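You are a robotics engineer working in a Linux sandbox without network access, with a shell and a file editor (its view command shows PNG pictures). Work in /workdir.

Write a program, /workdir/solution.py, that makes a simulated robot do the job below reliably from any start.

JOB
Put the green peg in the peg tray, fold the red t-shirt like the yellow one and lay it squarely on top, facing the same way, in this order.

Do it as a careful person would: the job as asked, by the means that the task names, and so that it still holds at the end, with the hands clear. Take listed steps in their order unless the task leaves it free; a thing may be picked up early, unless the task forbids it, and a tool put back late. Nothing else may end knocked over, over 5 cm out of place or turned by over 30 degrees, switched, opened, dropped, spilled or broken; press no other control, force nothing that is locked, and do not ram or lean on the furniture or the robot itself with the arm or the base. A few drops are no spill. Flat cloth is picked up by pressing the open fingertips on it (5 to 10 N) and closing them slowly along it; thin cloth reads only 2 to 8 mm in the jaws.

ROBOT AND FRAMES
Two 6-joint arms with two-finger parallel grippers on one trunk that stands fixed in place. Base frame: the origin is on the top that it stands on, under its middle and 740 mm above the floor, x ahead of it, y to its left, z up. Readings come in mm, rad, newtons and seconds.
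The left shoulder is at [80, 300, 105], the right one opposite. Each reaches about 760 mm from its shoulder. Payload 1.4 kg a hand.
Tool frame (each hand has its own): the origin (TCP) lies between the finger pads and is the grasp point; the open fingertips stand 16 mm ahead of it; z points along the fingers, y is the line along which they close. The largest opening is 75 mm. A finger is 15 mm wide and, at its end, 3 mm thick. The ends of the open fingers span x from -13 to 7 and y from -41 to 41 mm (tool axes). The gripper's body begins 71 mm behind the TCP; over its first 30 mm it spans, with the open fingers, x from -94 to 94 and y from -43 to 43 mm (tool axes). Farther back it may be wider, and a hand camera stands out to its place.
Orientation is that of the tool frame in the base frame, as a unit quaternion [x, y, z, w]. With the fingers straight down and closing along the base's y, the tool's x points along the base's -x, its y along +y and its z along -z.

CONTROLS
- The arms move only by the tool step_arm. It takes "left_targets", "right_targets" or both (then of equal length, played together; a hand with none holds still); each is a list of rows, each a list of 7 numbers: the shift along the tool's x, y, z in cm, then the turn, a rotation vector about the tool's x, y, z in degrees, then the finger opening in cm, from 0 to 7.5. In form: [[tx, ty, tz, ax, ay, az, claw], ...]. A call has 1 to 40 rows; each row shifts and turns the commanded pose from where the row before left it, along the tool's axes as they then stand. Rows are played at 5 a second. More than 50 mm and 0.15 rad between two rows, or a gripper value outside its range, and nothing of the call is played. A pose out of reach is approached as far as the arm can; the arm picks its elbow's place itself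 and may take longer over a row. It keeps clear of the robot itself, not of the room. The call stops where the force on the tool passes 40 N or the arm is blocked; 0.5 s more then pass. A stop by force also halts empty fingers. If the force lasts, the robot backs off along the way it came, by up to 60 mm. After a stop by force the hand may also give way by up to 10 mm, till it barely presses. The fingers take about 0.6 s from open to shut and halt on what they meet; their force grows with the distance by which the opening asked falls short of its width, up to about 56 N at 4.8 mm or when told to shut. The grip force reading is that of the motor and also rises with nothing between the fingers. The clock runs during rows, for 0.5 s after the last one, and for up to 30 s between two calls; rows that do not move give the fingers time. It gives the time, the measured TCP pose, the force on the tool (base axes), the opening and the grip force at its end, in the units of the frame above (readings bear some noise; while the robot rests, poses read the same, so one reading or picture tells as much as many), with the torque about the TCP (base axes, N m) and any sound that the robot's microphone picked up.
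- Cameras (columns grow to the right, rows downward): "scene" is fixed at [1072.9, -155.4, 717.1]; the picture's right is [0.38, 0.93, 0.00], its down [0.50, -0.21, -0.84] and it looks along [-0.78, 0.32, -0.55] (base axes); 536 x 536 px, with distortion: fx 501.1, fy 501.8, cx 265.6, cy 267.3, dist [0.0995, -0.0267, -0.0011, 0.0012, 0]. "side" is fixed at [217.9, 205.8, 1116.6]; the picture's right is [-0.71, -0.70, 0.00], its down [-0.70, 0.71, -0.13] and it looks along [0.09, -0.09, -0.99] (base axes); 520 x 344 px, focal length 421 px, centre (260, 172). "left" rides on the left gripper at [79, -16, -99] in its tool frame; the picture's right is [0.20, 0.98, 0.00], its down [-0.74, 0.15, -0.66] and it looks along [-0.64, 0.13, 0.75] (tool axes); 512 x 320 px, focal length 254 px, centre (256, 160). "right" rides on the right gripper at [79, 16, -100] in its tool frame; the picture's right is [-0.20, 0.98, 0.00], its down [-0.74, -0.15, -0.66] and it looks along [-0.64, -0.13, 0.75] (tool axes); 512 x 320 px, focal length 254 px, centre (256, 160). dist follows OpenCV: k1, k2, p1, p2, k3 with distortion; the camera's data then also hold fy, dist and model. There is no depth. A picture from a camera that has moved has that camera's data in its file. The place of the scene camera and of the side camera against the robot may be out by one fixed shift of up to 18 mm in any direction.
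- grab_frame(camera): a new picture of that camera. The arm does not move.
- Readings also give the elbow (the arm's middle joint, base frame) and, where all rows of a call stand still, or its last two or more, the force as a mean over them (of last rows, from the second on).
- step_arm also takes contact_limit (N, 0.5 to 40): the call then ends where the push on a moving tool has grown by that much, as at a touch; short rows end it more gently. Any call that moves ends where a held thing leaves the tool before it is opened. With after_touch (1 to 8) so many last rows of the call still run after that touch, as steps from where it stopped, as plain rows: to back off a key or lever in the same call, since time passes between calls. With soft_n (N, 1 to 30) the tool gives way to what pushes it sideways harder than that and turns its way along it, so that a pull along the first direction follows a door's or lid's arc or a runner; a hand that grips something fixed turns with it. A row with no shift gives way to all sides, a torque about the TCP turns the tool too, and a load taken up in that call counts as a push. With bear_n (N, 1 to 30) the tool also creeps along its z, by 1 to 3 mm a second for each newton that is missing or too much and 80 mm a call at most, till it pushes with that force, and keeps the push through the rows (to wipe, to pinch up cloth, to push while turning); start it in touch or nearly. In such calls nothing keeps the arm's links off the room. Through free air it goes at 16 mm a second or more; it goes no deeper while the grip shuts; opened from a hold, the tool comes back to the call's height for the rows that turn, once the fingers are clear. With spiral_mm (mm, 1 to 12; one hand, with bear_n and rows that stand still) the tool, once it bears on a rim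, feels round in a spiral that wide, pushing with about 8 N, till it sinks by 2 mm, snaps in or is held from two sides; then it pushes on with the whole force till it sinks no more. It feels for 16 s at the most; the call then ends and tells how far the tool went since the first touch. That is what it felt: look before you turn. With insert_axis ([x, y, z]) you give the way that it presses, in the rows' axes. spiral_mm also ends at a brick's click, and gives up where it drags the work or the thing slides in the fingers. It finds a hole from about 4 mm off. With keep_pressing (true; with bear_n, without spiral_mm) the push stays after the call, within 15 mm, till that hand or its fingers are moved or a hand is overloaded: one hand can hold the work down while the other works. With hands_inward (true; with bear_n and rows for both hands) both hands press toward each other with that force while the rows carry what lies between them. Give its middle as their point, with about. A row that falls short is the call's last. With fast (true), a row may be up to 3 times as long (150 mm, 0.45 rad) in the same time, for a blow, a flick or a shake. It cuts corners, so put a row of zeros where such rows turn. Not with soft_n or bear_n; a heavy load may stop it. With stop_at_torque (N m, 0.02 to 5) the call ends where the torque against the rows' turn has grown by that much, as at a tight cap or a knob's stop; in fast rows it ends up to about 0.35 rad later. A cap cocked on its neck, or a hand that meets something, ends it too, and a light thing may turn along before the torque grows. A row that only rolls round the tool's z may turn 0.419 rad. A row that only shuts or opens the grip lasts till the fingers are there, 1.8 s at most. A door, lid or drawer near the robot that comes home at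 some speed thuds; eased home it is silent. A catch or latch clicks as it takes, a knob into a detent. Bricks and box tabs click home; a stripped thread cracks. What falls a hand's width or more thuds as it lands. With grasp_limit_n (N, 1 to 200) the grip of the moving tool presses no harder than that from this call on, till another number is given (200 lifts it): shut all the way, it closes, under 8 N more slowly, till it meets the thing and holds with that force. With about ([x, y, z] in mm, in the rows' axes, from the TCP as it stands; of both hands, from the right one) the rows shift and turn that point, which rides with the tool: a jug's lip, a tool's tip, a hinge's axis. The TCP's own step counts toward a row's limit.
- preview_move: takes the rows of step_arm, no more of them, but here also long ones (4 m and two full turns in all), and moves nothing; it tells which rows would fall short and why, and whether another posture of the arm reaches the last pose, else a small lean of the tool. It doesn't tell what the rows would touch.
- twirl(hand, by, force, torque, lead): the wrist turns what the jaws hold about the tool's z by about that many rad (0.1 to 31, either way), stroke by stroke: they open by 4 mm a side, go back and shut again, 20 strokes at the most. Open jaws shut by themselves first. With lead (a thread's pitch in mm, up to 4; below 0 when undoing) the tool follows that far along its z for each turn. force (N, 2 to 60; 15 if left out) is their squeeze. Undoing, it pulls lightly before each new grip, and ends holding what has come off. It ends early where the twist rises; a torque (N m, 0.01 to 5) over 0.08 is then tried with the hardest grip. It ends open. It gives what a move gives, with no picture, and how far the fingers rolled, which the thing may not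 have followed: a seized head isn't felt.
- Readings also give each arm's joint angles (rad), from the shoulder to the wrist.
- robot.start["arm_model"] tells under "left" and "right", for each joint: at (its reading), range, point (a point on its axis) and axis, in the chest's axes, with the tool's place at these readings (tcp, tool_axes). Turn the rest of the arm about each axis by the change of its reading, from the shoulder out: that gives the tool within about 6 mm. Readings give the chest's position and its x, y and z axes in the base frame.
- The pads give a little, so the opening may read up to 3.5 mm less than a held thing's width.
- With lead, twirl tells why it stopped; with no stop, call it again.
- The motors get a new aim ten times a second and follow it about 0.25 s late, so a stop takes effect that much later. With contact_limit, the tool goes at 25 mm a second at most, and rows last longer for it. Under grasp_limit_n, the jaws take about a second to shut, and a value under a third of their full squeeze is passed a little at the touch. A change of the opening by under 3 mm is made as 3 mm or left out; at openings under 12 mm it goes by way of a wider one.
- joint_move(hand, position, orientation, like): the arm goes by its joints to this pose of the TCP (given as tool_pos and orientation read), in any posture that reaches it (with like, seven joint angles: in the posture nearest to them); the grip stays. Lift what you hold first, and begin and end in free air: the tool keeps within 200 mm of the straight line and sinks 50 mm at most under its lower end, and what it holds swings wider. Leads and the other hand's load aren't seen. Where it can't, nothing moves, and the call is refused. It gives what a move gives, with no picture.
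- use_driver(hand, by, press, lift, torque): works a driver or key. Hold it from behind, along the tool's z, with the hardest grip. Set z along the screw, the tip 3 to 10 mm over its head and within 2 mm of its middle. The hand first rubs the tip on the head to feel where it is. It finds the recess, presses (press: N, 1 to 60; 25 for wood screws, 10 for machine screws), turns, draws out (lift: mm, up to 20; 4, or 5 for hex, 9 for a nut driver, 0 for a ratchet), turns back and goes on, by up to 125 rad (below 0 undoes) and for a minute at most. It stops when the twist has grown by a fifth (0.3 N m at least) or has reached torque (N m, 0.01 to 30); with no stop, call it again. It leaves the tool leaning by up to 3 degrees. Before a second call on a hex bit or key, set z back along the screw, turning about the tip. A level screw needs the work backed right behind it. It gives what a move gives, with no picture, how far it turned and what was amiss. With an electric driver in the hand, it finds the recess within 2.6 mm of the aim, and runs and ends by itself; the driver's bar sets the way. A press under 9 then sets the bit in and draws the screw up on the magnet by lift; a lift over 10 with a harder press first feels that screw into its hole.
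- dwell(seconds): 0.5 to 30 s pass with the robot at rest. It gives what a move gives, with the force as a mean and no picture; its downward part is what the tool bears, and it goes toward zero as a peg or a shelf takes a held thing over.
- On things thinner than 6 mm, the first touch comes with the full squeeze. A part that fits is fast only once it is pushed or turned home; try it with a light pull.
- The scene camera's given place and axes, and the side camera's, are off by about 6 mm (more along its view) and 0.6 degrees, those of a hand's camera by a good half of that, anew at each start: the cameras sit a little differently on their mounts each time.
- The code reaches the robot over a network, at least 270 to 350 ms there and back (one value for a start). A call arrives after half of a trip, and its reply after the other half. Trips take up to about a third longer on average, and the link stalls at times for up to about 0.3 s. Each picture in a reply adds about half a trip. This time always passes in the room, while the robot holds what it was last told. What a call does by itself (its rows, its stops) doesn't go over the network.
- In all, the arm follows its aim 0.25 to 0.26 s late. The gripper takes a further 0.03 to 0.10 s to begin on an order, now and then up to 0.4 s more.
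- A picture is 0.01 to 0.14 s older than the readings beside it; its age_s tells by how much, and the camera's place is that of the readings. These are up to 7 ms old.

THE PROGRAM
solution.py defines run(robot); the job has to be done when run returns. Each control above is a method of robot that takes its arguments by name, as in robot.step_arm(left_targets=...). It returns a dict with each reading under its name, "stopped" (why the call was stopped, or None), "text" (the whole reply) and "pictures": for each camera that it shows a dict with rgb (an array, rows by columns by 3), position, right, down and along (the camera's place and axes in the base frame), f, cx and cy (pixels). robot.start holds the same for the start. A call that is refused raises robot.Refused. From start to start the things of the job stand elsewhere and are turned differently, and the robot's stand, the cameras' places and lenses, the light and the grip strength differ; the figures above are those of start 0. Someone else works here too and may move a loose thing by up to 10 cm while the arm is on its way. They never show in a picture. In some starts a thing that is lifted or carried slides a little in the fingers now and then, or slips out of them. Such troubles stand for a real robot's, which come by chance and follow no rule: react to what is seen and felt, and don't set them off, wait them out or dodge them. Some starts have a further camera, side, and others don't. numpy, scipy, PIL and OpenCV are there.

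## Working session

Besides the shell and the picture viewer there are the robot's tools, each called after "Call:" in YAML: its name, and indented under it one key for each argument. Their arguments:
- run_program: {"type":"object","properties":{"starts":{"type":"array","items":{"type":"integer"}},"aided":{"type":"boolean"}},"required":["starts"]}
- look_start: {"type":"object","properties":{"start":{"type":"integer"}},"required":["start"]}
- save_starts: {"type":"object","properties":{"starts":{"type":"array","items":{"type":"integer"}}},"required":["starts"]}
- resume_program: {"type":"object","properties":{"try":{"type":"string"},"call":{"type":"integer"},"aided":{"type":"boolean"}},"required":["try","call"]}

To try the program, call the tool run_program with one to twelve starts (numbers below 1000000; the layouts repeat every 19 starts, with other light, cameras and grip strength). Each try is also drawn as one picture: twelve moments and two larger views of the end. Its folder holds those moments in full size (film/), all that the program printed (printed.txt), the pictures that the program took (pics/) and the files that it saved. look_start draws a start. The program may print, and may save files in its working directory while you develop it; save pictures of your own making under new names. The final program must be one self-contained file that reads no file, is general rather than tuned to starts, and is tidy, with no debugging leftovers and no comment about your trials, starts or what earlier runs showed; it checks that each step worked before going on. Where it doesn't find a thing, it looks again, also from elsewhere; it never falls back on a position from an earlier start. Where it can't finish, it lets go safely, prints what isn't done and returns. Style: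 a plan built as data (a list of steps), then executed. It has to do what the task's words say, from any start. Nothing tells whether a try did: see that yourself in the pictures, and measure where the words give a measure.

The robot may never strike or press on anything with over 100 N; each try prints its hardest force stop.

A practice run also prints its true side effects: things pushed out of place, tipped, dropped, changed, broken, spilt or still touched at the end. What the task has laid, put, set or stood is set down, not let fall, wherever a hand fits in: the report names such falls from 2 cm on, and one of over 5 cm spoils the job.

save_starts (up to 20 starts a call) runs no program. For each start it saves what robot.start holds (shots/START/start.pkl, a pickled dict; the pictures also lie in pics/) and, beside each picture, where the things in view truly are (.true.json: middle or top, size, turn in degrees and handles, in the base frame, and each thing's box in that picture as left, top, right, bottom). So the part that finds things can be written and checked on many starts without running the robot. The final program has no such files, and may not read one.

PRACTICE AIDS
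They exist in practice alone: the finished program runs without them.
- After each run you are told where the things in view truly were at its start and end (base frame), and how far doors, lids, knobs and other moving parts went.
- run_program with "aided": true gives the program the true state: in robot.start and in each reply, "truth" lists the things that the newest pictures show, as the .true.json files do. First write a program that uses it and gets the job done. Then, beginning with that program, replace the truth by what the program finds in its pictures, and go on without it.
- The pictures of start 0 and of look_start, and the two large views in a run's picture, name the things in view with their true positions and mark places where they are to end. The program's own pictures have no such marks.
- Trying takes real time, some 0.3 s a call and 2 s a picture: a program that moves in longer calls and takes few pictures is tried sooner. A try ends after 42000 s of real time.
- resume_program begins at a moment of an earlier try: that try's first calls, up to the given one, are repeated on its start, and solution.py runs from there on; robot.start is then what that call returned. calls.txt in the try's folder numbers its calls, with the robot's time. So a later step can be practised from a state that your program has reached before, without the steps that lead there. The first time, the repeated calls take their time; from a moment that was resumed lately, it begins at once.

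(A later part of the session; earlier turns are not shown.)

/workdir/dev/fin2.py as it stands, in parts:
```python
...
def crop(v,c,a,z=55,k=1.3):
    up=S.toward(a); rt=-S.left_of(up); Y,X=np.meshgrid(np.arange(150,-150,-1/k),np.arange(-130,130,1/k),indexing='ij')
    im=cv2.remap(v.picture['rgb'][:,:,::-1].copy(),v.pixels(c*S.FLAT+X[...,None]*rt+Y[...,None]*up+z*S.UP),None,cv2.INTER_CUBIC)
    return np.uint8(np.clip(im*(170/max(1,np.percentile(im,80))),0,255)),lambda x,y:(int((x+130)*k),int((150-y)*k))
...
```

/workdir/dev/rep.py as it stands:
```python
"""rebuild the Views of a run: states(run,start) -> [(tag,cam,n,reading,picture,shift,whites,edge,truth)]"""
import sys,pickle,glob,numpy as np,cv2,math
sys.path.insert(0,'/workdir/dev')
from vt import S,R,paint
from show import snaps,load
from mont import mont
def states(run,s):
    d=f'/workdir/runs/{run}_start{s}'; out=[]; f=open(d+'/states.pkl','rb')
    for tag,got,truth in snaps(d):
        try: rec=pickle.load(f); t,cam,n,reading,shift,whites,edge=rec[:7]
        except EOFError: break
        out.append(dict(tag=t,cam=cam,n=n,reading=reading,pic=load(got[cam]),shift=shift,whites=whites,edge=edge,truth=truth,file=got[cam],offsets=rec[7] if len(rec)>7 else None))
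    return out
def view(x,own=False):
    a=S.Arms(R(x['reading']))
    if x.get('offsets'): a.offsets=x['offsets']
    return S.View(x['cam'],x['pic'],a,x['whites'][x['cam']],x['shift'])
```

```bash
cd /workdir; cut -c1-220 runs/049_start7/log.txt | tail -42; cut -c1-220 runs/049_start557/log.txt | sed -n 14,40p
```

```text
   STANCE put_peg left [ 698.  -255.8   42. ] tilt 39 off 1 slant 0.0
[43.0s real 205] put_peg rows 5  ['stops so far: 2']
     left at [ 703.7 -249.7   91.4] err [5.8 6.1 4.4] jerr [-0.  -0.8  0.6 -0.3  2.6  0.6] tilt 43 open 0.0 F [-4.7 -1.4  0.5]
[47.5s real 228] put_peg rows 18  ['stops so far: 2']
     left at [ 698.4 -247.3   34.1] err [ 26.  -17.5  48.1] jerr [-0.  -3.5 -0.6 -5.4  1.5  0. ] tilt 37 open 0.0 F [ 3.3 -0.3 12.8]
[50.4s real 251] put_peg rows 6 stopped in row 6 (left hand): the arm was blocked (hand on something outside); the commanded pose is now the measured one ['stops so far: 3', 'stopped in row 6 (left hand): the arm was blo
     left at [ 698.8 -248.8   38.3] err [ 66.1 -23.7  52. ] jerr [  1.4  -2.7  -1.1 -12.8   4.5   1. ] tilt 37 open 0.0 F [-0.9 -1.2  2.7]
SETBACK stopped in row 6 (left hand): the arm was blocked (hand on something outside); the commanded pose is now the measured one
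[52.4s real 264] put_peg rows 6  ['stops so far: 3']
     left at [ 694.8 -249.1  102.1] err [ -4.   -0.2 -12.9] jerr [ 0.1  0.8  0.7  0.2 -1.4  0.3] tilt 42 open 40.3 F [-0.6 -0.9 -2.3]
   STANCE put_peg left [ 689.3 -263.2   42. ] tilt 38 off 1 slant 0.0
[54.7s real 275] put_peg rows 5  ['stops so far: 3']
     left at [ 694.3 -257.4   83.8] err [ 5.   5.8 -3.2] jerr [ 0.   0.4 -0.5  0.6  2.2  0.7] tilt 41 open 0.0 F [-8.4 -0.4 -2.3]
[58.7s real 297] put_peg rows 16  ['stops so far: 3']
     left at [ 690.1 -256.3   35. ] err [ 26.1 -19.7  49.1] jerr [-0.1 -2.5 -2.9 -3.9  1.5 -0.2] tilt 37 open 0.0 F [ 2.5  0.6 11.3]
[61.1s real 316] put_peg rows 6  ['stops so far: 3']
     left at [ 686.3 -256.9   34.2] err [ 60.9 -25.8  47.8] jerr [  1.1  -1.5  -3.1 -10.6   4.2   0.9] tilt 35 open 0.0 F [ 7.3  2.5 10.5]
[64.2s real 339] put_peg rows 7 stopped in row 7 (left hand): the arm was blocked (hand on something outside); the commanded pose is now the measured one ['stops so far: 4', 'stopped in row 7 (left hand): the arm was blo
     left at [ 652.7 -258.7   38.1] err [ 64.8 -32.   51.6] jerr [  1.7  -1.7  -4.5 -10.2   3.2   0.5] tilt 31 open 0.0 F [0.5 0.2 3.7]
SETBACK stopped in row 7 (left hand): the arm was blocked (hand on something outside); the commanded pose is now the measured one
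[66.2s real 354] put_peg rows 6  ['stops so far: 4']
     left at [ 649.2 -262.7  108. ] err [-3.5 -4.  -7. ] jerr [-0.   2.1 -2.8  2.1 -1.6  0.1] tilt 37 open 40.2 F [ 0.3 -0.9 -2.6]
   STANCE put_peg left [ 640.1 -273.    42. ] tilt 33 off 1 slant 0.0
[68.5s real 363] put_peg rows 5  ['stops so far: 4']
     left at [ 647.3 -266.7   86.1] err [ 7.2  6.3 -0.9] jerr [ 0.1 -0.2  0.4 -0.3  2.5  0.6] tilt 36 open 0.0 F [-5.7  1.2  1. ]
[72.9s real 387] put_peg rows 18  ['stops so far: 4']
     left at [ 649.1 -266.8   33.9] err [ 33.3 -23.3  47.6] jerr [ 0.3 -3.9  0.1 -7.8  1.8  0.3] tilt 33 open 0.0 F [ 4.2  0.4 12.9]
[76.0s real 410] put_peg rows 7 stopped in row 7 (left hand): the arm was blocked (hand on something outside); the commanded pose is now the measured one ['stops so far: 5', 'stopped in row 7 (left hand): the arm was blo
     left at [ 650.3 -269.2   38.2] err [ 70.8 -32.3  51.7] jerr [  2.5  -3.3  -0.7 -14.2   2.5   0.4] tilt 33 open 0.0 F [-1.2  0.8  3. ]
SETBACK stopped in row 7 (left hand): the arm was blocked (hand on something outside); the commanded pose is now the measured one
[78.0s real 424] put_peg rows 6  ['stops so far: 5']
     left at [ 646.2 -270.1  105.9] err [-4.1 -0.8 -9.1] jerr [ 0.1  1.1 -0.5  1.  -1.4  0.2] tilt 38 open 39.5 F [-1.4  0.4 -2.1]
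   STANCE put_peg left [ 629.3 -279.4   42. ] tilt 32 off 1 slant 0.0
[80.3s real 433] put_peg rows 5  ['stops so far: 5']
     left at [ 637.4 -274.    84.8] err [ 8.1  5.4 -2.2] jerr [ 0.2  0.5 -0.6  0.2  2.2  0.6] tilt 36 open 0.0 F [-5.7  0.6 -0.9]
[84.5s real 454] put_peg rows 17  ['stops so far: 5']
     left at [ 636.5 -274.8   34.5] err [ 31.  -25.5  48.1] jerr [ 0.1 -3.1 -1.8 -6.2  1.7  0.2] tilt 32 open 0.0 F [ 3.4 -0.5 11.6]
[87.6s real 473] put_peg rows 7 stopped in row 7 (left hand): the arm was blocked (hand on something outside); the commanded pose is now the measured one ['stops so far: 6', 'stopped in row 7 (left hand): the arm was blo
     left at [ 637.  -277.1   38.3] err [ 71.2 -36.2  51.8] jerr [  2.4  -2.5  -2.7 -13.1   2.8   0.3] tilt 32 open 0.0 F [-0.2  0.5  3.1]
SETBACK stopped in row 7 (left hand): the arm was blocked (hand on something outside); the commanded pose is now the measured one
[89.6s real 484] put_peg rows 6  ['stops so far: 6']
     left at [ 632.1 -278.6  106.3] err [-4.9 -1.5 -8.7] jerr [ 0.   0.6  0.3  0.3 -1.6  0.1] tilt 38 open 40.1 F [ 0.1 -0.6 -1.2]
   box ('brown', 'blue', 'green') Box(centre=array([738., 128.,  30.]), angle=np.float64(-0.4907906949183669), size=(150.0, 85.0))
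   pile [ 774. -170.   39.] 99 true [([765, -165, 31], 98.0), ([757, -165, 10], 95.0)]
   STANCE put_peg left [ 723.9 -184.6   42. ] tilt 33 off 1 slant 0.0
[20.1s real 71] put_peg rows 18  
     left at [ 726.4 -184.4   92.3] err [2.5 0.2 5.3] jerr [-0.3 -0.2 -0.6  0.1  1.3  0.4] tilt 38 open 0.0 F [-10.8  -1.6  -3. ]
[24.3s real 94] put_peg rows 17  
     left at [ 728.5 -181.9   38. ] err [ 34.2 -21.3  51.7] jerr [-0.  -3.4 -1.7 -6.3  0.8  0.4] tilt 33 open 0.0 F [ 6.1  0.9 13.2]
[27.4s real 114] put_peg rows 6 stopped in row 6 (left hand): the arm was blocked (hand on something outside); the commanded pose is now the measured one ['stops so far: 1', 'stopped in row 6 (left hand): the arm was blo
     left at [ 722.1 -183.1   41.9] err [ 65.4 -23.7  55.4] jerr [  0.9  -2.9  -2.9 -11.2   3.7   0.9] tilt 32 open 0.0 F [-2.  -0.4  4.2]
SETBACK stopped in row 6 (left hand): the arm was blocked (hand on something outside); the commanded pose is now the measured one
[29.5s real 129] put_peg rows 6  ['stops so far: 1']
     left at [ 716.9 -186.3  104.6] err [ -5.2  -3.2 -10.4] jerr [-0.1  0.7  0.6  0.1 -1.4 -0.1] tilt 37 open 40.0 F [-1.3 -1.4 -2.7]
   STANCE put_peg left [ 706.  -195.2   42. ] tilt 32 off 1 slant 0.0
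[32.2s real 140] put_peg rows 5  ['stops so far: 1']
     left at [ 709.9 -187.8   91.6] err [3.9 7.5 4.6] jerr [-0.1 -0.5 -0.3  0.7  2.9  0.7] tilt 35 open 0.0 F [-12.5  -1.2  -3.8]
[36.5s real 162] put_peg rows 17  ['stops so far: 1']
     left at [ 713.3 -187.5   38.1] err [ 36.4 -17.4  51.7] jerr [ 0.2 -3.5 -2.  -5.7  2.   0.2] tilt 31 open 0.0 F [ 3.1  0.8 10.3]
[39.2s real 184] put_peg rows 7  ['stops so far: 1']
     left at [ 697.2 -190.4   36.7] err [ 59.6 -22.5  50.2] jerr [ 1.6 -2.7 -3.2 -9.5  1.8  0.4] tilt 28 open 0.0 F [1.3 3.8 9.4]
[41.8s real 202] put_peg rows 6  ['stops so far: 1']
     left at [ 663.5 -193.7   35.5] err [ 63.1 -25.9  49.5] jerr [ 1.8 -3.1 -3.6 -9.6  2.4  1. ] tilt 23 open 0.0 F [ 5.8  4.7 12.8]
[44.4s real 234] put_peg rows 6  ['stops so far: 1']
     left at [ 626.3 -196.5   35. ] err [ 57.8 -22.3  41.8] jerr [ 1.8 -3.2 -3.1 -8.3  3.3  1.2] tilt 18 open 0.0 F [ 5.7  5.7 13.5]
[47.7s real 305] put_peg rows 10  ['stops so far: 1']
     left at [ 585.7 -191.6   87.7] err [ 1.4 -0.2 -2.3] jerr [ 0.1  0.5 -0.4  0.   0.2 -0.2] tilt 17 open 0.0 F [ 0.1 -0.2 -2.8]
TRIAL in u 746 z0 38 f0 10.3 rel0 8 [(14, 1, 9), (33, 0, 13), (37, -1, 14)]
[53.4s real 356] put_peg rows 21  ['stops so far: 1']
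```

```bash
cd /workdir; for r in 031_start136 041_start423 041_start561 047_start0 048_start1 048_start3 049_start576; do echo $r; grep -o "^\[[0-9.]*s real [0-9]*\]" runs/$r/log.txt | sed -n '1p;2p;3p;5p;8p;$p' | tr '\n' ' '; echo; done; nproc; uptime; free -g | head -2
```

```text
031_start136
[5.8s real 13] [13.4s real 30] [19.8s real 48] [27.9s real 87] [39.0s real 137] [325.1s real 3651] 
041_start423
[5.7s real 9] [13.4s real 25] [20.9s real 40] [27.6s real 52] [35.9s real 113] [41.3s real 155] 
041_start561
[5.7s real 8] [13.2s real 25] [22.0s real 42] [25.8s real 49] [39.1s real 150] [47.0s real 190] 
047_start0
[5.7s real 20] [13.3s real 48] [19.9s real 71] [22.7s real 81] [34.6s real 120] [229.2s real 772] 
048_start1
[5.7s real 18] [13.5s real 43] [23.9s real 74] [27.6s real 83] [42.2s real 166] [49.3s real 199] 
048_start3
[5.7s real 18] [13.4s real 43] [21.1s real 67] [25.1s real 78] [36.3s real 130] [44.8s real 173] 
049_start576
[5.7s real 18] [13.4s real 44] [20.2s real 70] [26.8s real 109] [35.2s real 174] [51.9s real 535] 
2
 13:51:06 up 59 min,  0 users,  load average: 0.08, 0.06, 0.01
               total        used        free      shared  buff/cache   available
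Mem:               3           0           3           0           0           3
```

```bash
cd /workdir; python3 -c "
from PIL import Image
a=Image.open('runs/043_start583/film.png'); b=Image.open('runs/042_start567/film.png')
o=Image.new('RGB',(1600,1200+520))
for k,im in enumerate((a,b)):
    for i in range(4,12):
        t=im.crop((320*(i%4),200*(i//4),320*(i%4)+260,200*(i//4)+200)).crop((60,0,260,200)).resize((400,400),Image.LANCZOS)
        o.paste(t,(400*((i-4)%4),800*k+400*((i-4)//4)))
o.crop((0,0,1600,1600)).save('dev/o.png')"; for r in 043_start583 042_start567; do cat runs/$r/calls.txt | tr '\n' ';' | sed 's/ s step_arm/S/g; s/ s grab_frame/G/g'; echo; done
```

```text
1 5.6S;2 6.0G;3 6.6G;4 13.5S;5 13.8G;6 14.3G;7 14.8G;8 21.6S;9 22.0G;10 23.9S;11 24.3G;12 28.4S;13 32.9S;14 33.2G;15 35.2S;16 36.6S;17 39.5S;18 42.0S;19 42.3G;20 49.4S;21 49.7G;22 50.2G;23 51.9S;24 53.1S;25 56.3S;26 60.1S;27 63.7S;28 65.9S;29 71.8S;30 72.1G;31 78.0S;32 78.3G;33 78.8G;34 80.3S;35 83.7S;36 87.1S;37 90.3S;38 93.6S;39 95.8S;40 101.8S;41 102.1G;42 108.7S;43 109.0G;44 109.5G;45 111.0S;46 112.3S;47 115.1S;48 118.3S;49 121.8S;50 123.9S;51 129.0S;52 129.3G;53 134.1S;54 137.9S;55 142.4S;56 146.7S;57 148.9S;58 152.6S;59 153.0G;60 159.6S;61 163.7S;62 164.0G;63 164.5G;64 170.4S;65 177.8S;66 178.1G;67 178.6G;68 180.7S;69 182.7S;70 184.9S;71 187.2S;72 193.4S;73 193.7G;74 200.1S;75 203.9S;76 204.2G;77 204.7G;78 210.6S;79 217.6S;80 218.0G;81 218.4G;82 220.7S;83 222.9S;84 225.4S;85 231.5S;86 231.8G;87 238.3S;88 242.4S;89 242.7G;90 243.2G;91 249.3S;92 256.1S;93 256.4G;94 256.9G;95 259.2S;96 260.5S;97 263.6S;98 266.7S;99 269.1S;100 271.6S;101 275.1S;102 278.1S;103 280.3S;104 285.3S;105 285.7G;106 293.4S;107 295.8S;108 296.8S;109 298.5S;110 300.1S;111 301.8S;112 303.2S;113 304.7S;114 306.1S;115 308.4S;116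 314.5S;117 314.9G;
1 5.8S;2 6.2G;3 6.9G;4 13.7S;5 14.2G;6 14.8G;7 15.5G;8 23.6S;9 24.1G;10 26.4S;11 28.0S;12 28.5G;13 32.9S;14 39.9S;15 40.2G;16 42.1S;17 43.7S;18 46.7S;19 49.6S;20 50.0G;21 58.2S;22 58.5G;23 59.3G;24 61.1S;25 64.0S;26 67.0S;27 70.1S;28 72.8S;29 74.9S;30 80.9S;31 81.3G;32 87.1S;33 87.6G;34 88.2G;35 89.8S;36 91.3S;37 94.3S;38 97.8S;39 101.2S;40 104.3S;41 106.7S;42 112.9S;43 113.3G;44 120.1S;45 120.5G;46 121.2G;47 122.6S;48 123.9S;49 126.6S;50 130.0S;51 133.8S;52 136.3S;53 141.5S;54 141.9G;55 147.1S;56 151.0S;57 154.9S;58 158.8S;59 161.0S;60 165.4S;61 165.8G;62 172.5S;63 176.6S;64 177.0G;65 177.6G;66 183.8S;67 190.4S;68 190.9G;69 191.5G;70 194.0S;71 195.5S;72 198.8S;73 201.7S;74 204.3S;75 206.8S;76 210.0S;77 213.6S;78 215.9S;79 221.3S;80 221.7G;81 229.3S;82 231.8S;83 233.2S;84 234.9S;85 236.4S;86 238.0S;87 239.7S;88 241.2S;89 242.8S;90 244.9S;91 251.2S;92 251.6G;
```

View /workdir/dev/o.png

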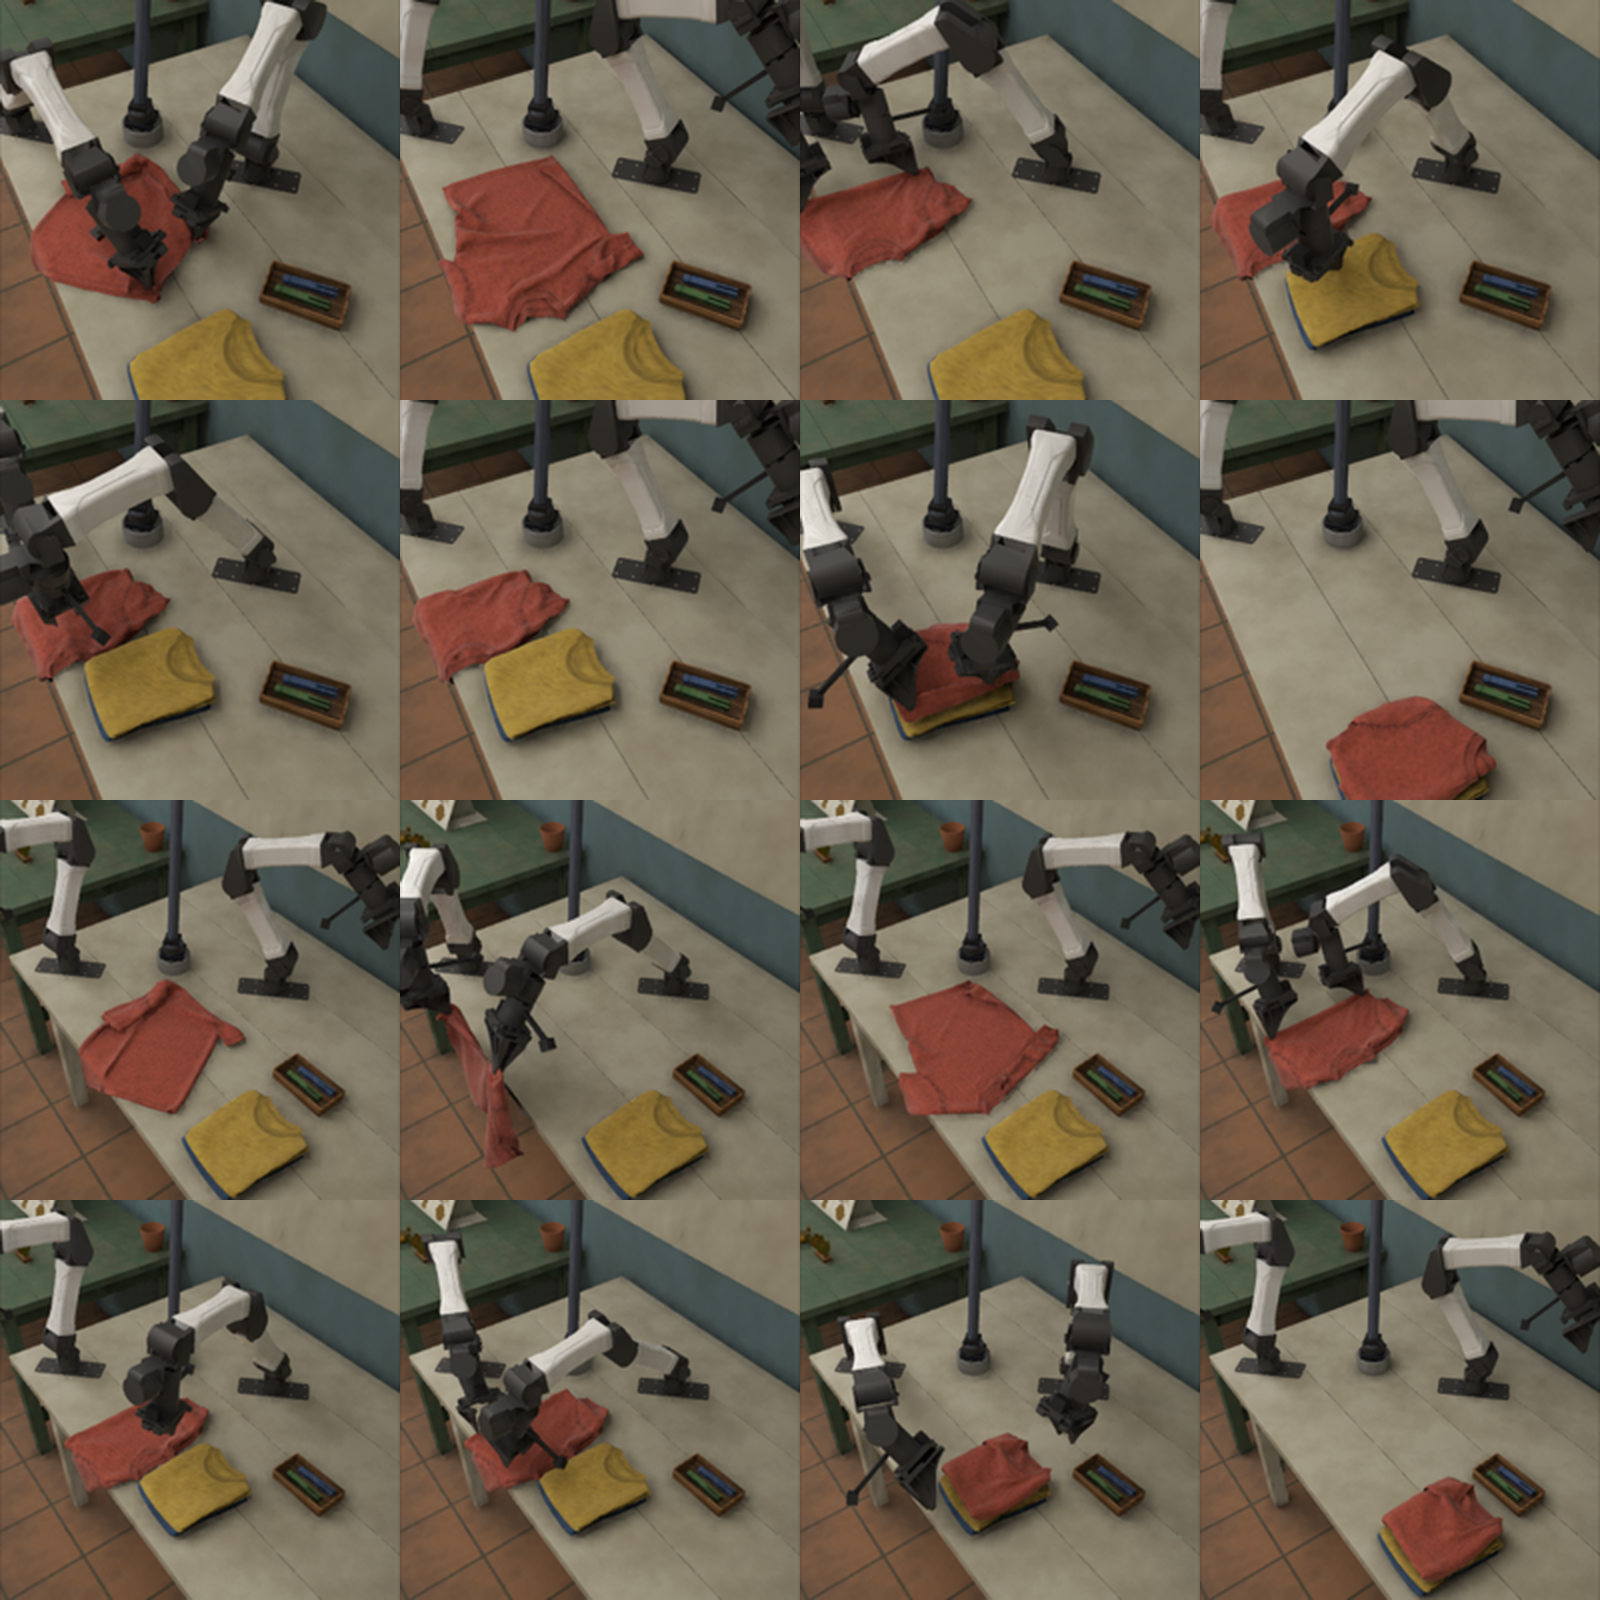

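```bash
cd /workdir; ls -la runs/043_start583 runs/043_start575; for d in runs/043_* runs/042_*; do echo -n "$d $(wc -l < $d/calls.txt) $(tail -1 $d/calls.txt) | "; done
```

```text
runs/043_start575:
total 1272
drwxr-xr-x   2 agent agent    4096 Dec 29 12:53 .
drwxr-xr-x 382 agent agent   16384 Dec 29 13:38 ..
-rw-r--r--   1 agent agent    1778 Jan  1  1970 calls.txt
-rw-r--r--   1 agent agent 1199678 Jan  1  1970 film.png
-rw-r--r--   1 agent agent       6 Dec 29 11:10 printed.txt
-rw-r--r--   1 agent agent   73014 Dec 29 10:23 solution.py

runs/043_start583:
total 1256
drwxr-xr-x   2 agent agent    4096 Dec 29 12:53 .
drwxr-xr-x 382 agent agent   16384 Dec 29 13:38 ..
-rw-r--r--   1 agent agent    2377 Jan  1  1970 calls.txt
-rw-r--r--   1 agent agent 1182406 Jan  1  1970 film.png
-rw-r--r--   1 agent agent       6 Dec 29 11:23 printed.txt
-rw-r--r--   1 agent agent   73014 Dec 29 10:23 solution.py
runs/043_start575 89 89 230.7 s grab_frame | runs/043_start576 97 97 254.4 s grab_frame | runs/043_start577 94 94 256.3 s grab_frame | runs/043_start578 96 96 251.6 s grab_frame | runs/043_start579 95 95 252.2 s grab_frame | runs/043_start580 119 119 312.1 s grab_frame | runs/043_start581 95 95 247.3 s grab_frame | runs/043_start582 93 93 242.3 s grab_frame | runs/043_start583 117 117 314.9 s grab_frame | runs/043_start584 95 95 251.6 s grab_frame | runs/043_start585 97 97 258.3 s grab_frame | runs/043_start586 93 93 245.9 s grab_frame | runs/042_start563 103 103 254.4 s grab_frame | runs/042_start564 94 94 248.4 s grab_frame | runs/042_start565 97 97 251.5 s grab_frame | runs/042_start566 96 96 263.7 s grab_frame | runs/042_start567 92 92 251.6 s grab_frame | runs/042_start568 100 100 273.9 s grab_frame | runs/042_start569 96 96 256.3 s grab_frame | runs/042_start570 94 94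 253.4 s grab_frame | runs/042_start571 93 93 244.7 s grab_frame | runs/042_start572 95 95 263.7 s grab_frame | runs/042_start573 96 96 251.1 s grab_frame | runs/042_start574 129 129 310.6 s grab_frame | 
```

View /workdir/runs/043_start583/film.png

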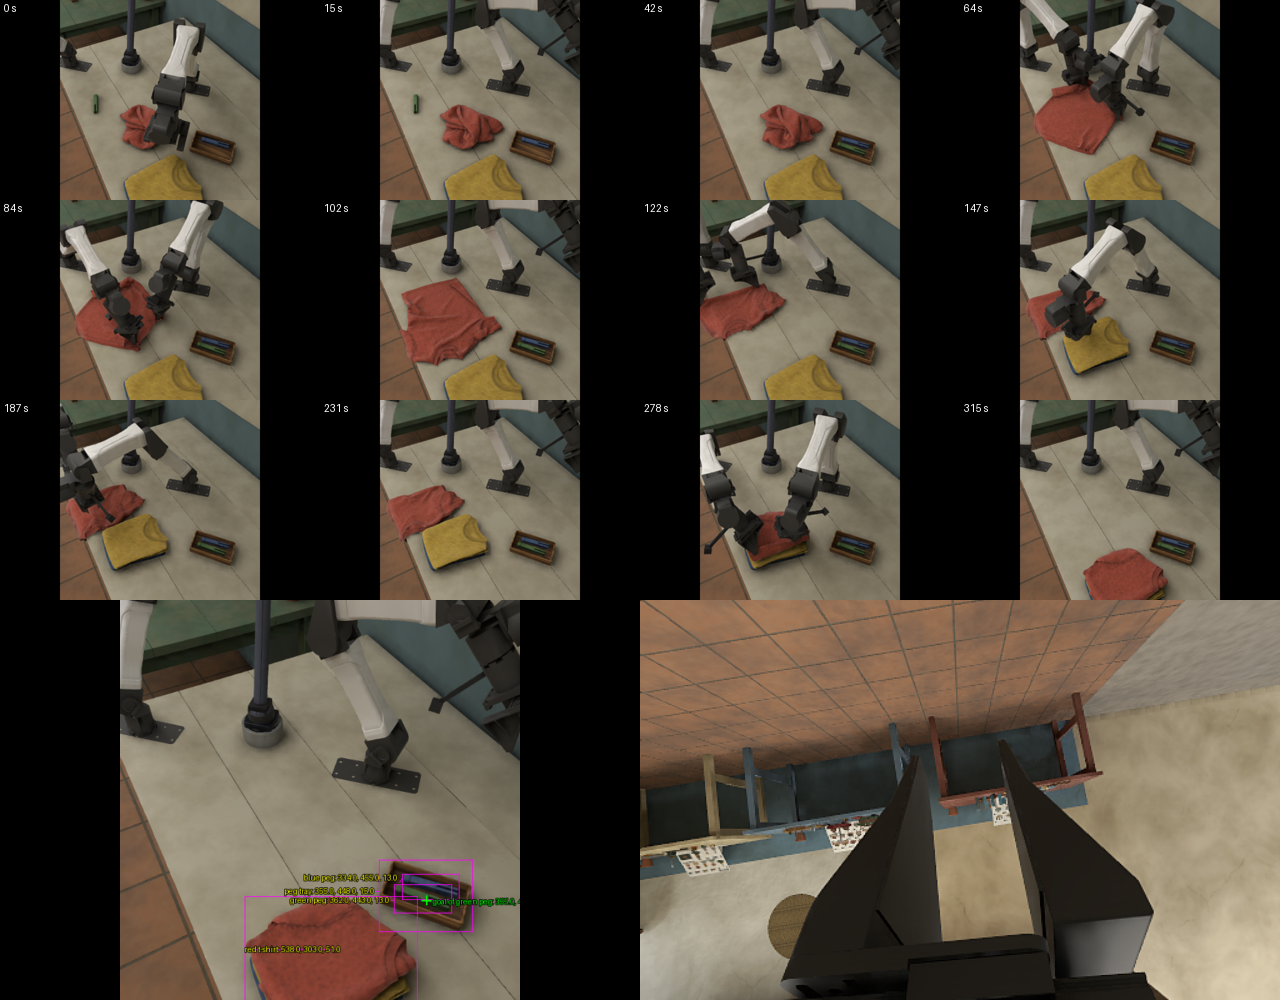

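```bash
cd /workdir; grep -H "SETBACK\|out of reach\|stopped in" runs/02[4-9]_*/log.txt runs/03[35]_*/log.txt | grep -v "^runs/02[789]" | cut -c1-290 | sed 's/runs.//; s/.log.txt//; s/the commanded pose is now the measured one//' | head -70; for r in 042_start574 042_start563 042_start568; do cat runs/$r/calls.txt | tr '\n' ';' | sed 's/ s step_arm/S/g; s/ s grab_frame/G/g'; echo; done
```

```text
024_start100:   SETBACK act the t-shirt lies neither halved on the table nor squarely on the pile
024_start103:   SETBACK done the pile is not in view
024_start103:   SETBACK done the pile is not in view
024_start103:   SETBACK done the pile is not in view
024_start103:   SETBACK done the pile is not in view
024_start138:   SETBACK act the t-shirt lies neither halved on the table nor squarely on the pile
024_start174:   SETBACK act the t-shirt lies neither halved on the table nor squarely on the pile
024_start176:   SETBACK act the t-shirt lies neither halved on the table nor squarely on the pile
024_start195:   SETBACK done the red t-shirt is not in view
024_start195:   SETBACK done the red t-shirt is not in view
024_start195:   SETBACK done the red t-shirt is not in view
024_start195:   SETBACK done the red t-shirt is not in view
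024_start195:   SETBACK done the red t-shirt is not in view
024_start195:   SETBACK done the pile is not in view
024_start195:   SETBACK done the pile is not in view
024_start195:   SETBACK done the pile is not in view
024_start195:   SETBACK done the pile is not in view
024_start195:   SETBACK done the pile is not in view
024_start195:   SETBACK done the pile is not in view
024_start214:   SETBACK act the t-shirt lies neither halved on the table nor squarely on the pile
024_start233:[58.4s real 950] open_heap rows 7 stopped in row 3 (right hand): the arm was blocked (arm near the robot's body);  ['stops so far: 1', "stopped in row 3 (right hand): the arm was blocked (arm near the robot's body); the co
025_start1:[26.3s real 61] put_peg rows 5  ["left hand out of reach, approached as far as the arm can: row 3 (row 3: the arm would meet the robot's body; short by 5.0 mm and 0.017 rad)"]
025_start1:   SETBACK act a pose was out of reach
025_start1:[50.0s real 122] put_peg rows 6  ["left hand out of reach, approached as far as the arm can: row 3 (row 3: the arm would meet the robot's body; short by 4.0 mm and 0.0 rad)"]
025_start1:   SETBACK act a pose was out of reach
033_start432:   SETBACK done nothing brown of the right size is in view
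033_start432:   SETBACK done nothing brown of the right size is in view
033_start432:   SETBACK done nothing brown of the right size is in view
033_start432:   SETBACK done nothing brown of the right size is in view
033_start432:   SETBACK done nothing brown of the right size is in view
033_start432:   SETBACK done nothing brown of the right size is in view
035_start537:   SETBACK act the t-shirt lies neither halved on the table nor squarely on the pile
035_start538:   SETBACK act the red t-shirt is not where it was
035_start538:   SETBACK act the red t-shirt is not where it was
035_start538:   SETBACK act the red t-shirt is not where it was
035_start538:   SETBACK act the red t-shirt is not where it was
035_start538:   SETBACK act the red t-shirt is not where it was
035_start541:   SETBACK act the t-shirt lies neither halved on the table nor squarely on the pile
1 5.7S;2 6.0G;3 6.6G;4 13.3S;5 13.6G;6 14.1G;7 14.6G;8 18.6S;9 18.9G;10 22.4S;11 22.8G;12 25.6S;13 25.9G;14 30.8S;15 31.1G;16 31.6G;17 38.3S;18 38.6G;19 40.4S;20 41.6S;21 41.9G;22 46.4S;23 51.1S;24 51.5G;25 53.4S;26 55.0S;27 57.9S;28 60.3S;29 60.6G;30 64.6S;31 64.9G;32 68.3S;33 68.6G;34 71.5S;35 71.8G;36 76.7S;37 77.0G;38 77.5G;39 85.8S;40 86.1G;41 86.6G;42 88.1S;43 89.6S;44 92.2S;45 95.9S;46 99.5S;47 101.5S;48 107.4S;49 107.7G;50 113.6S;51 113.9G;52 114.4G;53 116.0S;54 119.7S;55 123.1S;56 126.1S;57 129.2S;58 131.5S;59 137.7S;60 138.0G;61 144.3S;62 144.7G;63 145.2G;64 146.7S;65 147.9S;66 150.3S;67 153.6S;68 157.3S;69 159.3S;70 164.6S;71 164.9G;72 168.8S;73 169.1G;74 172.2S;75 172.5G;76 175.5S;77 175.8G;78 180.9S;79 181.2G;80 181.7G;81 186.7S;82 190.7S;83 196.1S;84 201.4S;85 203.7S;86 207.3S;87 207.7G;88 214.3S;89 218.3S;90 218.7G;91 219.2G;92 225.1S;93 232.2S;94 232.5G;95 233.0G;96 235.2S;97 236.4S;98 239.4S;99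 242.6S;100 245.2S;101 247.8S;102 250.9S;103 254.2S;104 256.5S;105 261.7S;106 262.1G;107 269.3S;108 271.5S;109 273.0S;110 274.6S;111 276.3S;112 277.9S;113 279.5S;114 280.9S;115 282.4S;116 283.8S;117 285.3S;118 287.5S;119 293.5S;120 293.9G;121 297.7S;122 298.1G;123 301.3S;124 301.6G;125 304.5S;126 304.8G;127 309.8S;128 310.1G;129 310.6G;
1 5.6S;2 5.9G;3 6.4G;4 13.0S;5 13.3G;6 13.7G;7 14.2G;8 18.4S;9 18.7G;10 21.9S;11 22.2G;12 24.9S;13 25.2G;14 30.2S;15 30.4G;16 30.9G;17 36.4S;18 36.6G;19 38.5S;20 39.8S;21 40.0G;22 44.0S;23 48.7S;24 49.0G;25 50.9S;26 52.0S;27 54.9S;28 57.3S;29 57.5G;30 65.2S;31 65.5G;32 65.9G;33 67.3S;34 69.1S;35 72.2S;36 75.2S;37 78.2S;38 80.8S;39 82.9S;40 88.7S;41 88.9G;42 94.5S;43 94.8G;44 95.3G;45 96.9S;46 98.3S;47 101.6S;48 104.9S;49 108.1S;50 111.3S;51 113.5S;52 119.5S;53 119.8G;54 125.9S;55 126.1G;56 126.6G;57 128.0S;58 129.2S;59 131.8S;60 134.9S;61 138.1S;62 140.3S;63 145.4S;64 145.7G;65 150.5S;66 154.3S;67 159.4S;68 164.4S;69 166.8S;70 170.8S;71 171.1G;72 177.8S;73 181.8S;74 182.0G;75 182.5G;76 188.5S;77 194.9S;78 195.2G;79 195.6G;80 198.1S;81 199.5S;82 202.3S;83 205.1S;84 208.0S;85 210.4S;86 213.4S;87 216.5S;88 219.0S;89 224.2S;90 224.5G;91 231.9S;92 234.3S;93 235.5S;94 237.1S;95 238.5S;96 239.8S;97 241.2S;98 242.6S;99 244.2S;100 245.8S;101 248.1S;102 254.1S;103 254.4G;
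1 5.7S;2 6.1G;3 6.6G;4 13.3S;5 13.7G;6 14.3G;7 14.9G;8 22.3S;9 22.6G;10 24.7S;11 26.0S;12 26.4G;13 30.9S;14 35.4S;15 35.7G;16 37.8S;17 39.5S;18 40.7S;19 43.4S;20 46.6S;21 47.0G;22 52.1S;23 55.5S;24 59.4S;25 63.2S;26 65.9S;27 70.0S;28 70.4G;29 77.5S;30 77.9G;31 78.5G;32 80.0S;33 81.3S;34 84.5S;35 87.6S;36 90.5S;37 93.2S;38 95.2S;39 101.1S;40 101.5G;41 107.1S;42 107.4G;43 107.9G;44 109.5S;45 110.9S;46 114.0S;47 117.4S;48 120.7S;49 123.8S;50 125.8S;51 131.9S;52 132.2G;53 138.5S;54 138.9G;55 139.4G;56 140.9S;57 144.4S;58 147.5S;59 151.4S;60 153.5S;61 158.5S;62 158.9G;63 164.1S;64 168.5S;65 173.0S;66 177.6S;67 179.8S;68 184.0S;69 184.5G;70 191.2S;71 195.2S;72 195.6G;73 196.2G;74 202.0S;75 209.2S;76 209.7G;77 210.2G;78 212.6S;79 214.4S;80 217.7S;81 220.2S;82 221.6S;83 222.9S;84 227.0S;85 230.5S;86 233.1S;87 235.5S;88 238.9S;89 242.2S;90 244.5S;91 250.0S;92 250.3G;93 258.0S;94 260.5S;95 262.0S;96 263.7S;97 265.1S;98 267.2S;99 273.6S;100 273.9G;
```

```bash
cd /workdir; for d in runs/02[0-6]_* runs/033_* runs/035_*; do [ -f $d/log.txt ] && echo -n "$(basename $d | sed 's/start//'):$(grep -h '^   lie' $d/log.txt | awk '{print $2"/"$3}' | uniq | tr '\n' ',') "; done; echo; cat dev/fin2.py
```

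```text
020_100:434/-13, 020_101:430/-10, 020_102:422/-10, 020_103:441/-15, 020_104:437/-12, 020_105:429/-15, 020_106:395/-16, 020_109:429/-17, 020_113:433/-10, 020_95:430/-11, 020_97:427/-11, 020_98:429/-12, 021_115:392/-13, 021_116:422/-12, 021_118:412/-11, 021_119:427/-6, 021_120:407/-14, 021_121:368/-10,391/-12, 021_125:433/-14, 021_126:428/-12, 021_127:436/-11, 021_129:432/-14, 021_130:412/-7, 021_131:408/-19, 022_131:433/-11, 022_134:404/-20, 022_136:417/-8, 022_137:426/-14, 022_138:431/-12, 022_139:427/-13, 022_140:394/-8, 022_141:427/-9, 022_142:428/-12, 022_144:424/-17, 022_146:435/-7, 022_157:410/-11, 024_100:428/-10, 024_103:431/-6, 024_119:428/-9, 024_125:426/-13, 024_127:437/-9, 024_136:403/-12, 024_138:429/-14, 024_174:429/-7, 024_176:428/-19, 024_195:419/-12, 024_214:429/-18, 024_233:430/-11, 025_0: 025_1: 025_10: 025_12: 025_14: 025_16: 025_3: 025_4: 025_5: 025_6: 025_7: 025_9: 026_247:427/-27, 026_248:433/-8, 026_250:431/-12, 026_251:427/-16, 026_252:436/-17, 026_253:426/-16, 026_254:423/-8, 026_255:404/-8, 026_256:428/-11, 026_258:404/-15, 026_263:426/-9, 026_271:425/-13, 033_421:406/-14, 033_422:423/-12, 033_423:432/-14, 033_424:423/-14, 033_426:426/-14, 033_429:428/-13, 033_431:429/-10, 033_432:428/-13, 033_433:427/-12, 033_434:429/-15, 033_435:433/-12, 033_436:262/-7,266/-6,267/-5,266/-4,268/-10, 035_532:417/-9, 035_533:436/-9, 035_534:439/-11, 035_535:429/-10, 035_536:441/-17, 035_537:447/-8, 035_538:452/-17, 035_539:415/-15, 035_540:419/-13, 035_541:438/-16, 035_542:439/-14, 035_543:436/-16, 
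"""python3 dev/fin2.py RUN [starts]: unaided runs; packet (after laying, at the end) against the yellow seen before laying"""
import sys,os,pickle; sys.path.insert(0,'/workdir/dev')
from rep import *
run=sys.argv[1]; only=sys.argv[2:]; ims=[]
base=pickle.load(open('/workdir/shots/0/start.pkl','rb')); arms=S.Arms(R(base)); arms.posture=lambda hands=S.HANDS: S.PARKED
def fmap(v,c,z): return v.map([c],z)
def fit(field,z):
    field=field.copy(); field[S.GRID[...,1]>-20]=np.minimum(field[S.GRID[...,1]>-20],0)
    o=S.blobs(field,6000); c,a=o[0].mean(0),math.pi/2
    for step,reach in ((4,70),(1,8)): c,a,_=S.fit_shape(field,S.FOLDED,c,a+np.radians(step*np.arange(-7,8)),reach,200)
    return c,a
def crop(v,c,a,z=55,k=1.3):
    up=S.toward(a); rt=-S.left_of(up); Y,X=np.meshgrid(np.arange(150,-150,-1/k),np.arange(-130,130,1/k),indexing='ij')
    im=cv2.remap(v.picture['rgb'][:,:,::-1].copy(),v.pixels(c*S.FLAT+X[...,None]*rt+Y[...,None]*up+z*S.UP),None,cv2.INTER_CUBIC)
    return np.uint8(np.clip(im*(170/max(1,np.percentile(im,80))),0,255)),lambda x,y:(int((x+130)*k),int((150-y)*k))
for d in sorted(glob.glob(f'/workdir/runs/{run}_start*'),key=lambda d:int(d.split('start')[1])):
    s=d.split('start')[1]
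    if only and s not in only: continue
    fs=sorted(glob.glob(d+'/pics/*.png')); cam=os.environ.get('CAM') or fs[-1].split('_')[-1][:-4]
    hand=max(i for i,f in enumerate(fs) if f.endswith('right.png'))
    V=lambda f:S.View(cam,load(f),arms)
    pre=V([f for f in fs[:hand] if f.endswith(cam+'.png')][-1]); after=[f for f in fs[hand:] if f.endswith(cam+'.png')]; lay=V(after[0]); end=V(after[-1])
    c,a=fit(fmap(pre,'yellow',39),39); up=S.toward(a); rt=-S.left_of(up)
    o=S.blobs(fmap(lay,'red',52)*(S.GRID[...,1]<0),8000)[0]; x,y=(o-c)@rt,(o-c)@up
    E=lambda p,m:(np.median(p[m&(p<0)]),np.median(p[m&(p>0)]))
    xs,ys=E(x,abs(y)<70),E(y,abs(x)<60); n,cl=lay.collar(c*S.FLAT+(ys[1]-2)*up+60*S.UP,up,36); n=n+c
    print(f'{s:>4} {cam:5} pics {len(fs)} edges L R B T (+ = outside the yellow 176x216): {-xs[0]-88:+4.0f} {xs[1]-88:+4.0f} {-ys[0]-108:+4.0f} {ys[1]-108:+4.0f}  extremes {-x.min()-88:+4.0f} {x.max()-88:+4.0f} {-y.min()-108:+4.0f} {y.max()-108:+4.0f}  size {np.ptp(x):.0f} {np.ptp(y):.0f} collar {(n-c)@rt:+3.0f} {(n-c)@up:+4.0f} {cl:.2f} yaw {math.degrees(a):.0f}')
    im,px=crop(lay,c,a); cv2.rectangle(im,px(-88,108),px(88,-108),(0,255,255),1); cv2.putText(im,s,(5,15),0,0.55,(0,255,255),1); ims.append(im)
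    try: c2,a2=fit(fmap(end,'red',55),55)
    except IndexError: c2,a2=c,a
    im,px=crop(end,c2,a2); cv2.putText(im,s+' end',(5,15),0,0.55,(0,255,255),1); ims.append(im)
for k in range(0,len(ims),12): cv2.imwrite(f'/workdir/dev/o{k//12}.png',mont(ims[k:k+12],4))
```

```bash
cd /workdir; python3 - <<'EOF'
from PIL import Image, ImageDraw
import glob,re
# frames of the films that show the spread shirt, with arms parked
runs=sorted(glob.glob('runs/04[23]_*'))
o=Image.new('RGB',(6*300,4*300))
for k,r in enumerate(runs):
    im=Image.open(r+'/film.png').convert('RGB')
    t=im.crop((120,600,520,1000)).resize((300,300),Image.LANCZOS)
    ImageDraw.Draw(t).text((3,3),r[-3:],fill=(255,255,0)); o.paste(t,(300*(k%6),300*(k//6)))
o.save('dev/o.png')
EOF
```

```text
(no output)
```

View /workdir/dev/o.png

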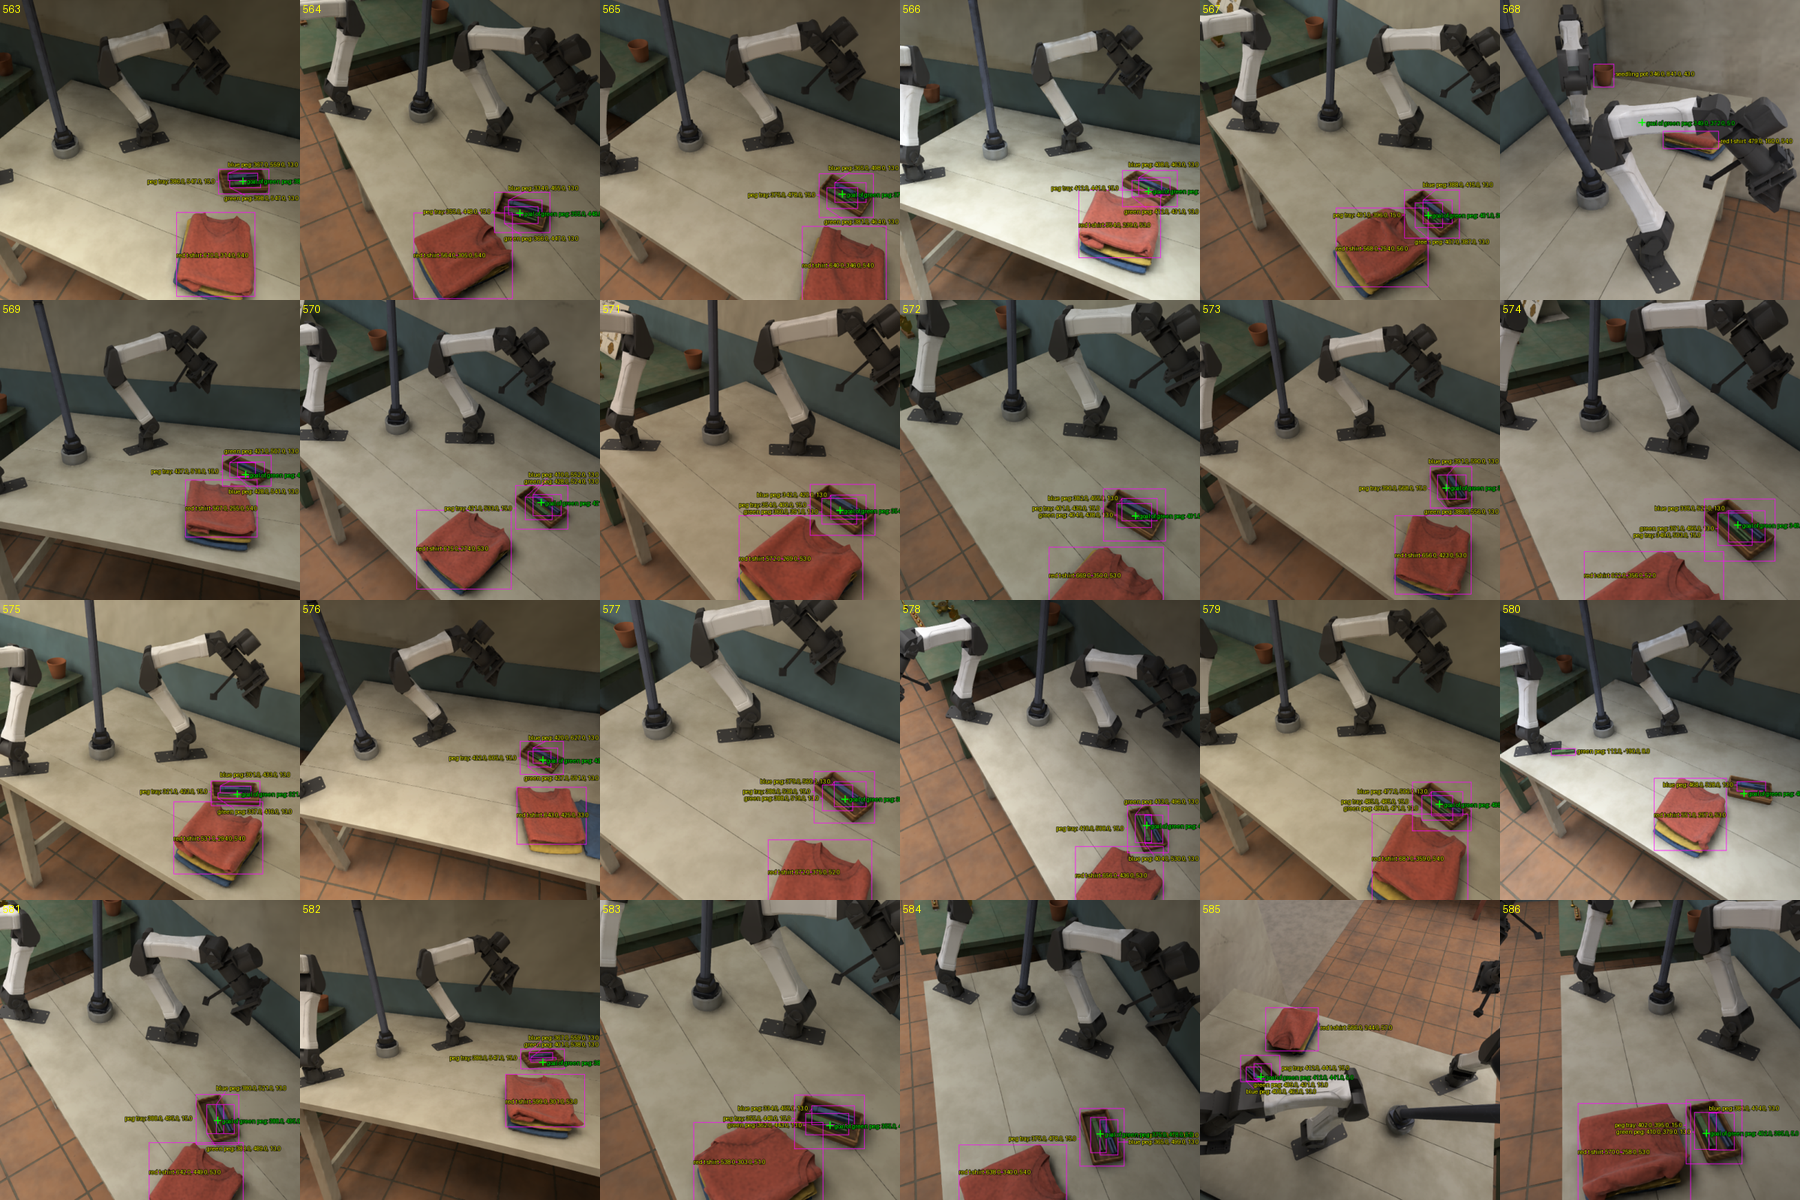

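```bash
cd /workdir; python3 - <<'EOF'
from PIL import Image, ImageDraw
runs=['043_start585','042_start564','042_start570']
o=Image.new('RGB',(6*320,3*320))
for k,r in enumerate(runs):
    im=Image.open('runs/'+r+'/film.png').convert('RGB')
    for j,i in enumerate(range(4,10)):
        t=im.crop((320*(i%4)+60,200*(i//4),320*(i%4)+260,200*(i//4)+200)).resize((320,320),Image.LANCZOS)
        ImageDraw.Draw(t).text((3,3),r[-3:],fill=(255,255,0)); o.paste(t,(320*j,320*k))
o.save('dev/o.png')
EOF
```

```text
(no output)
```

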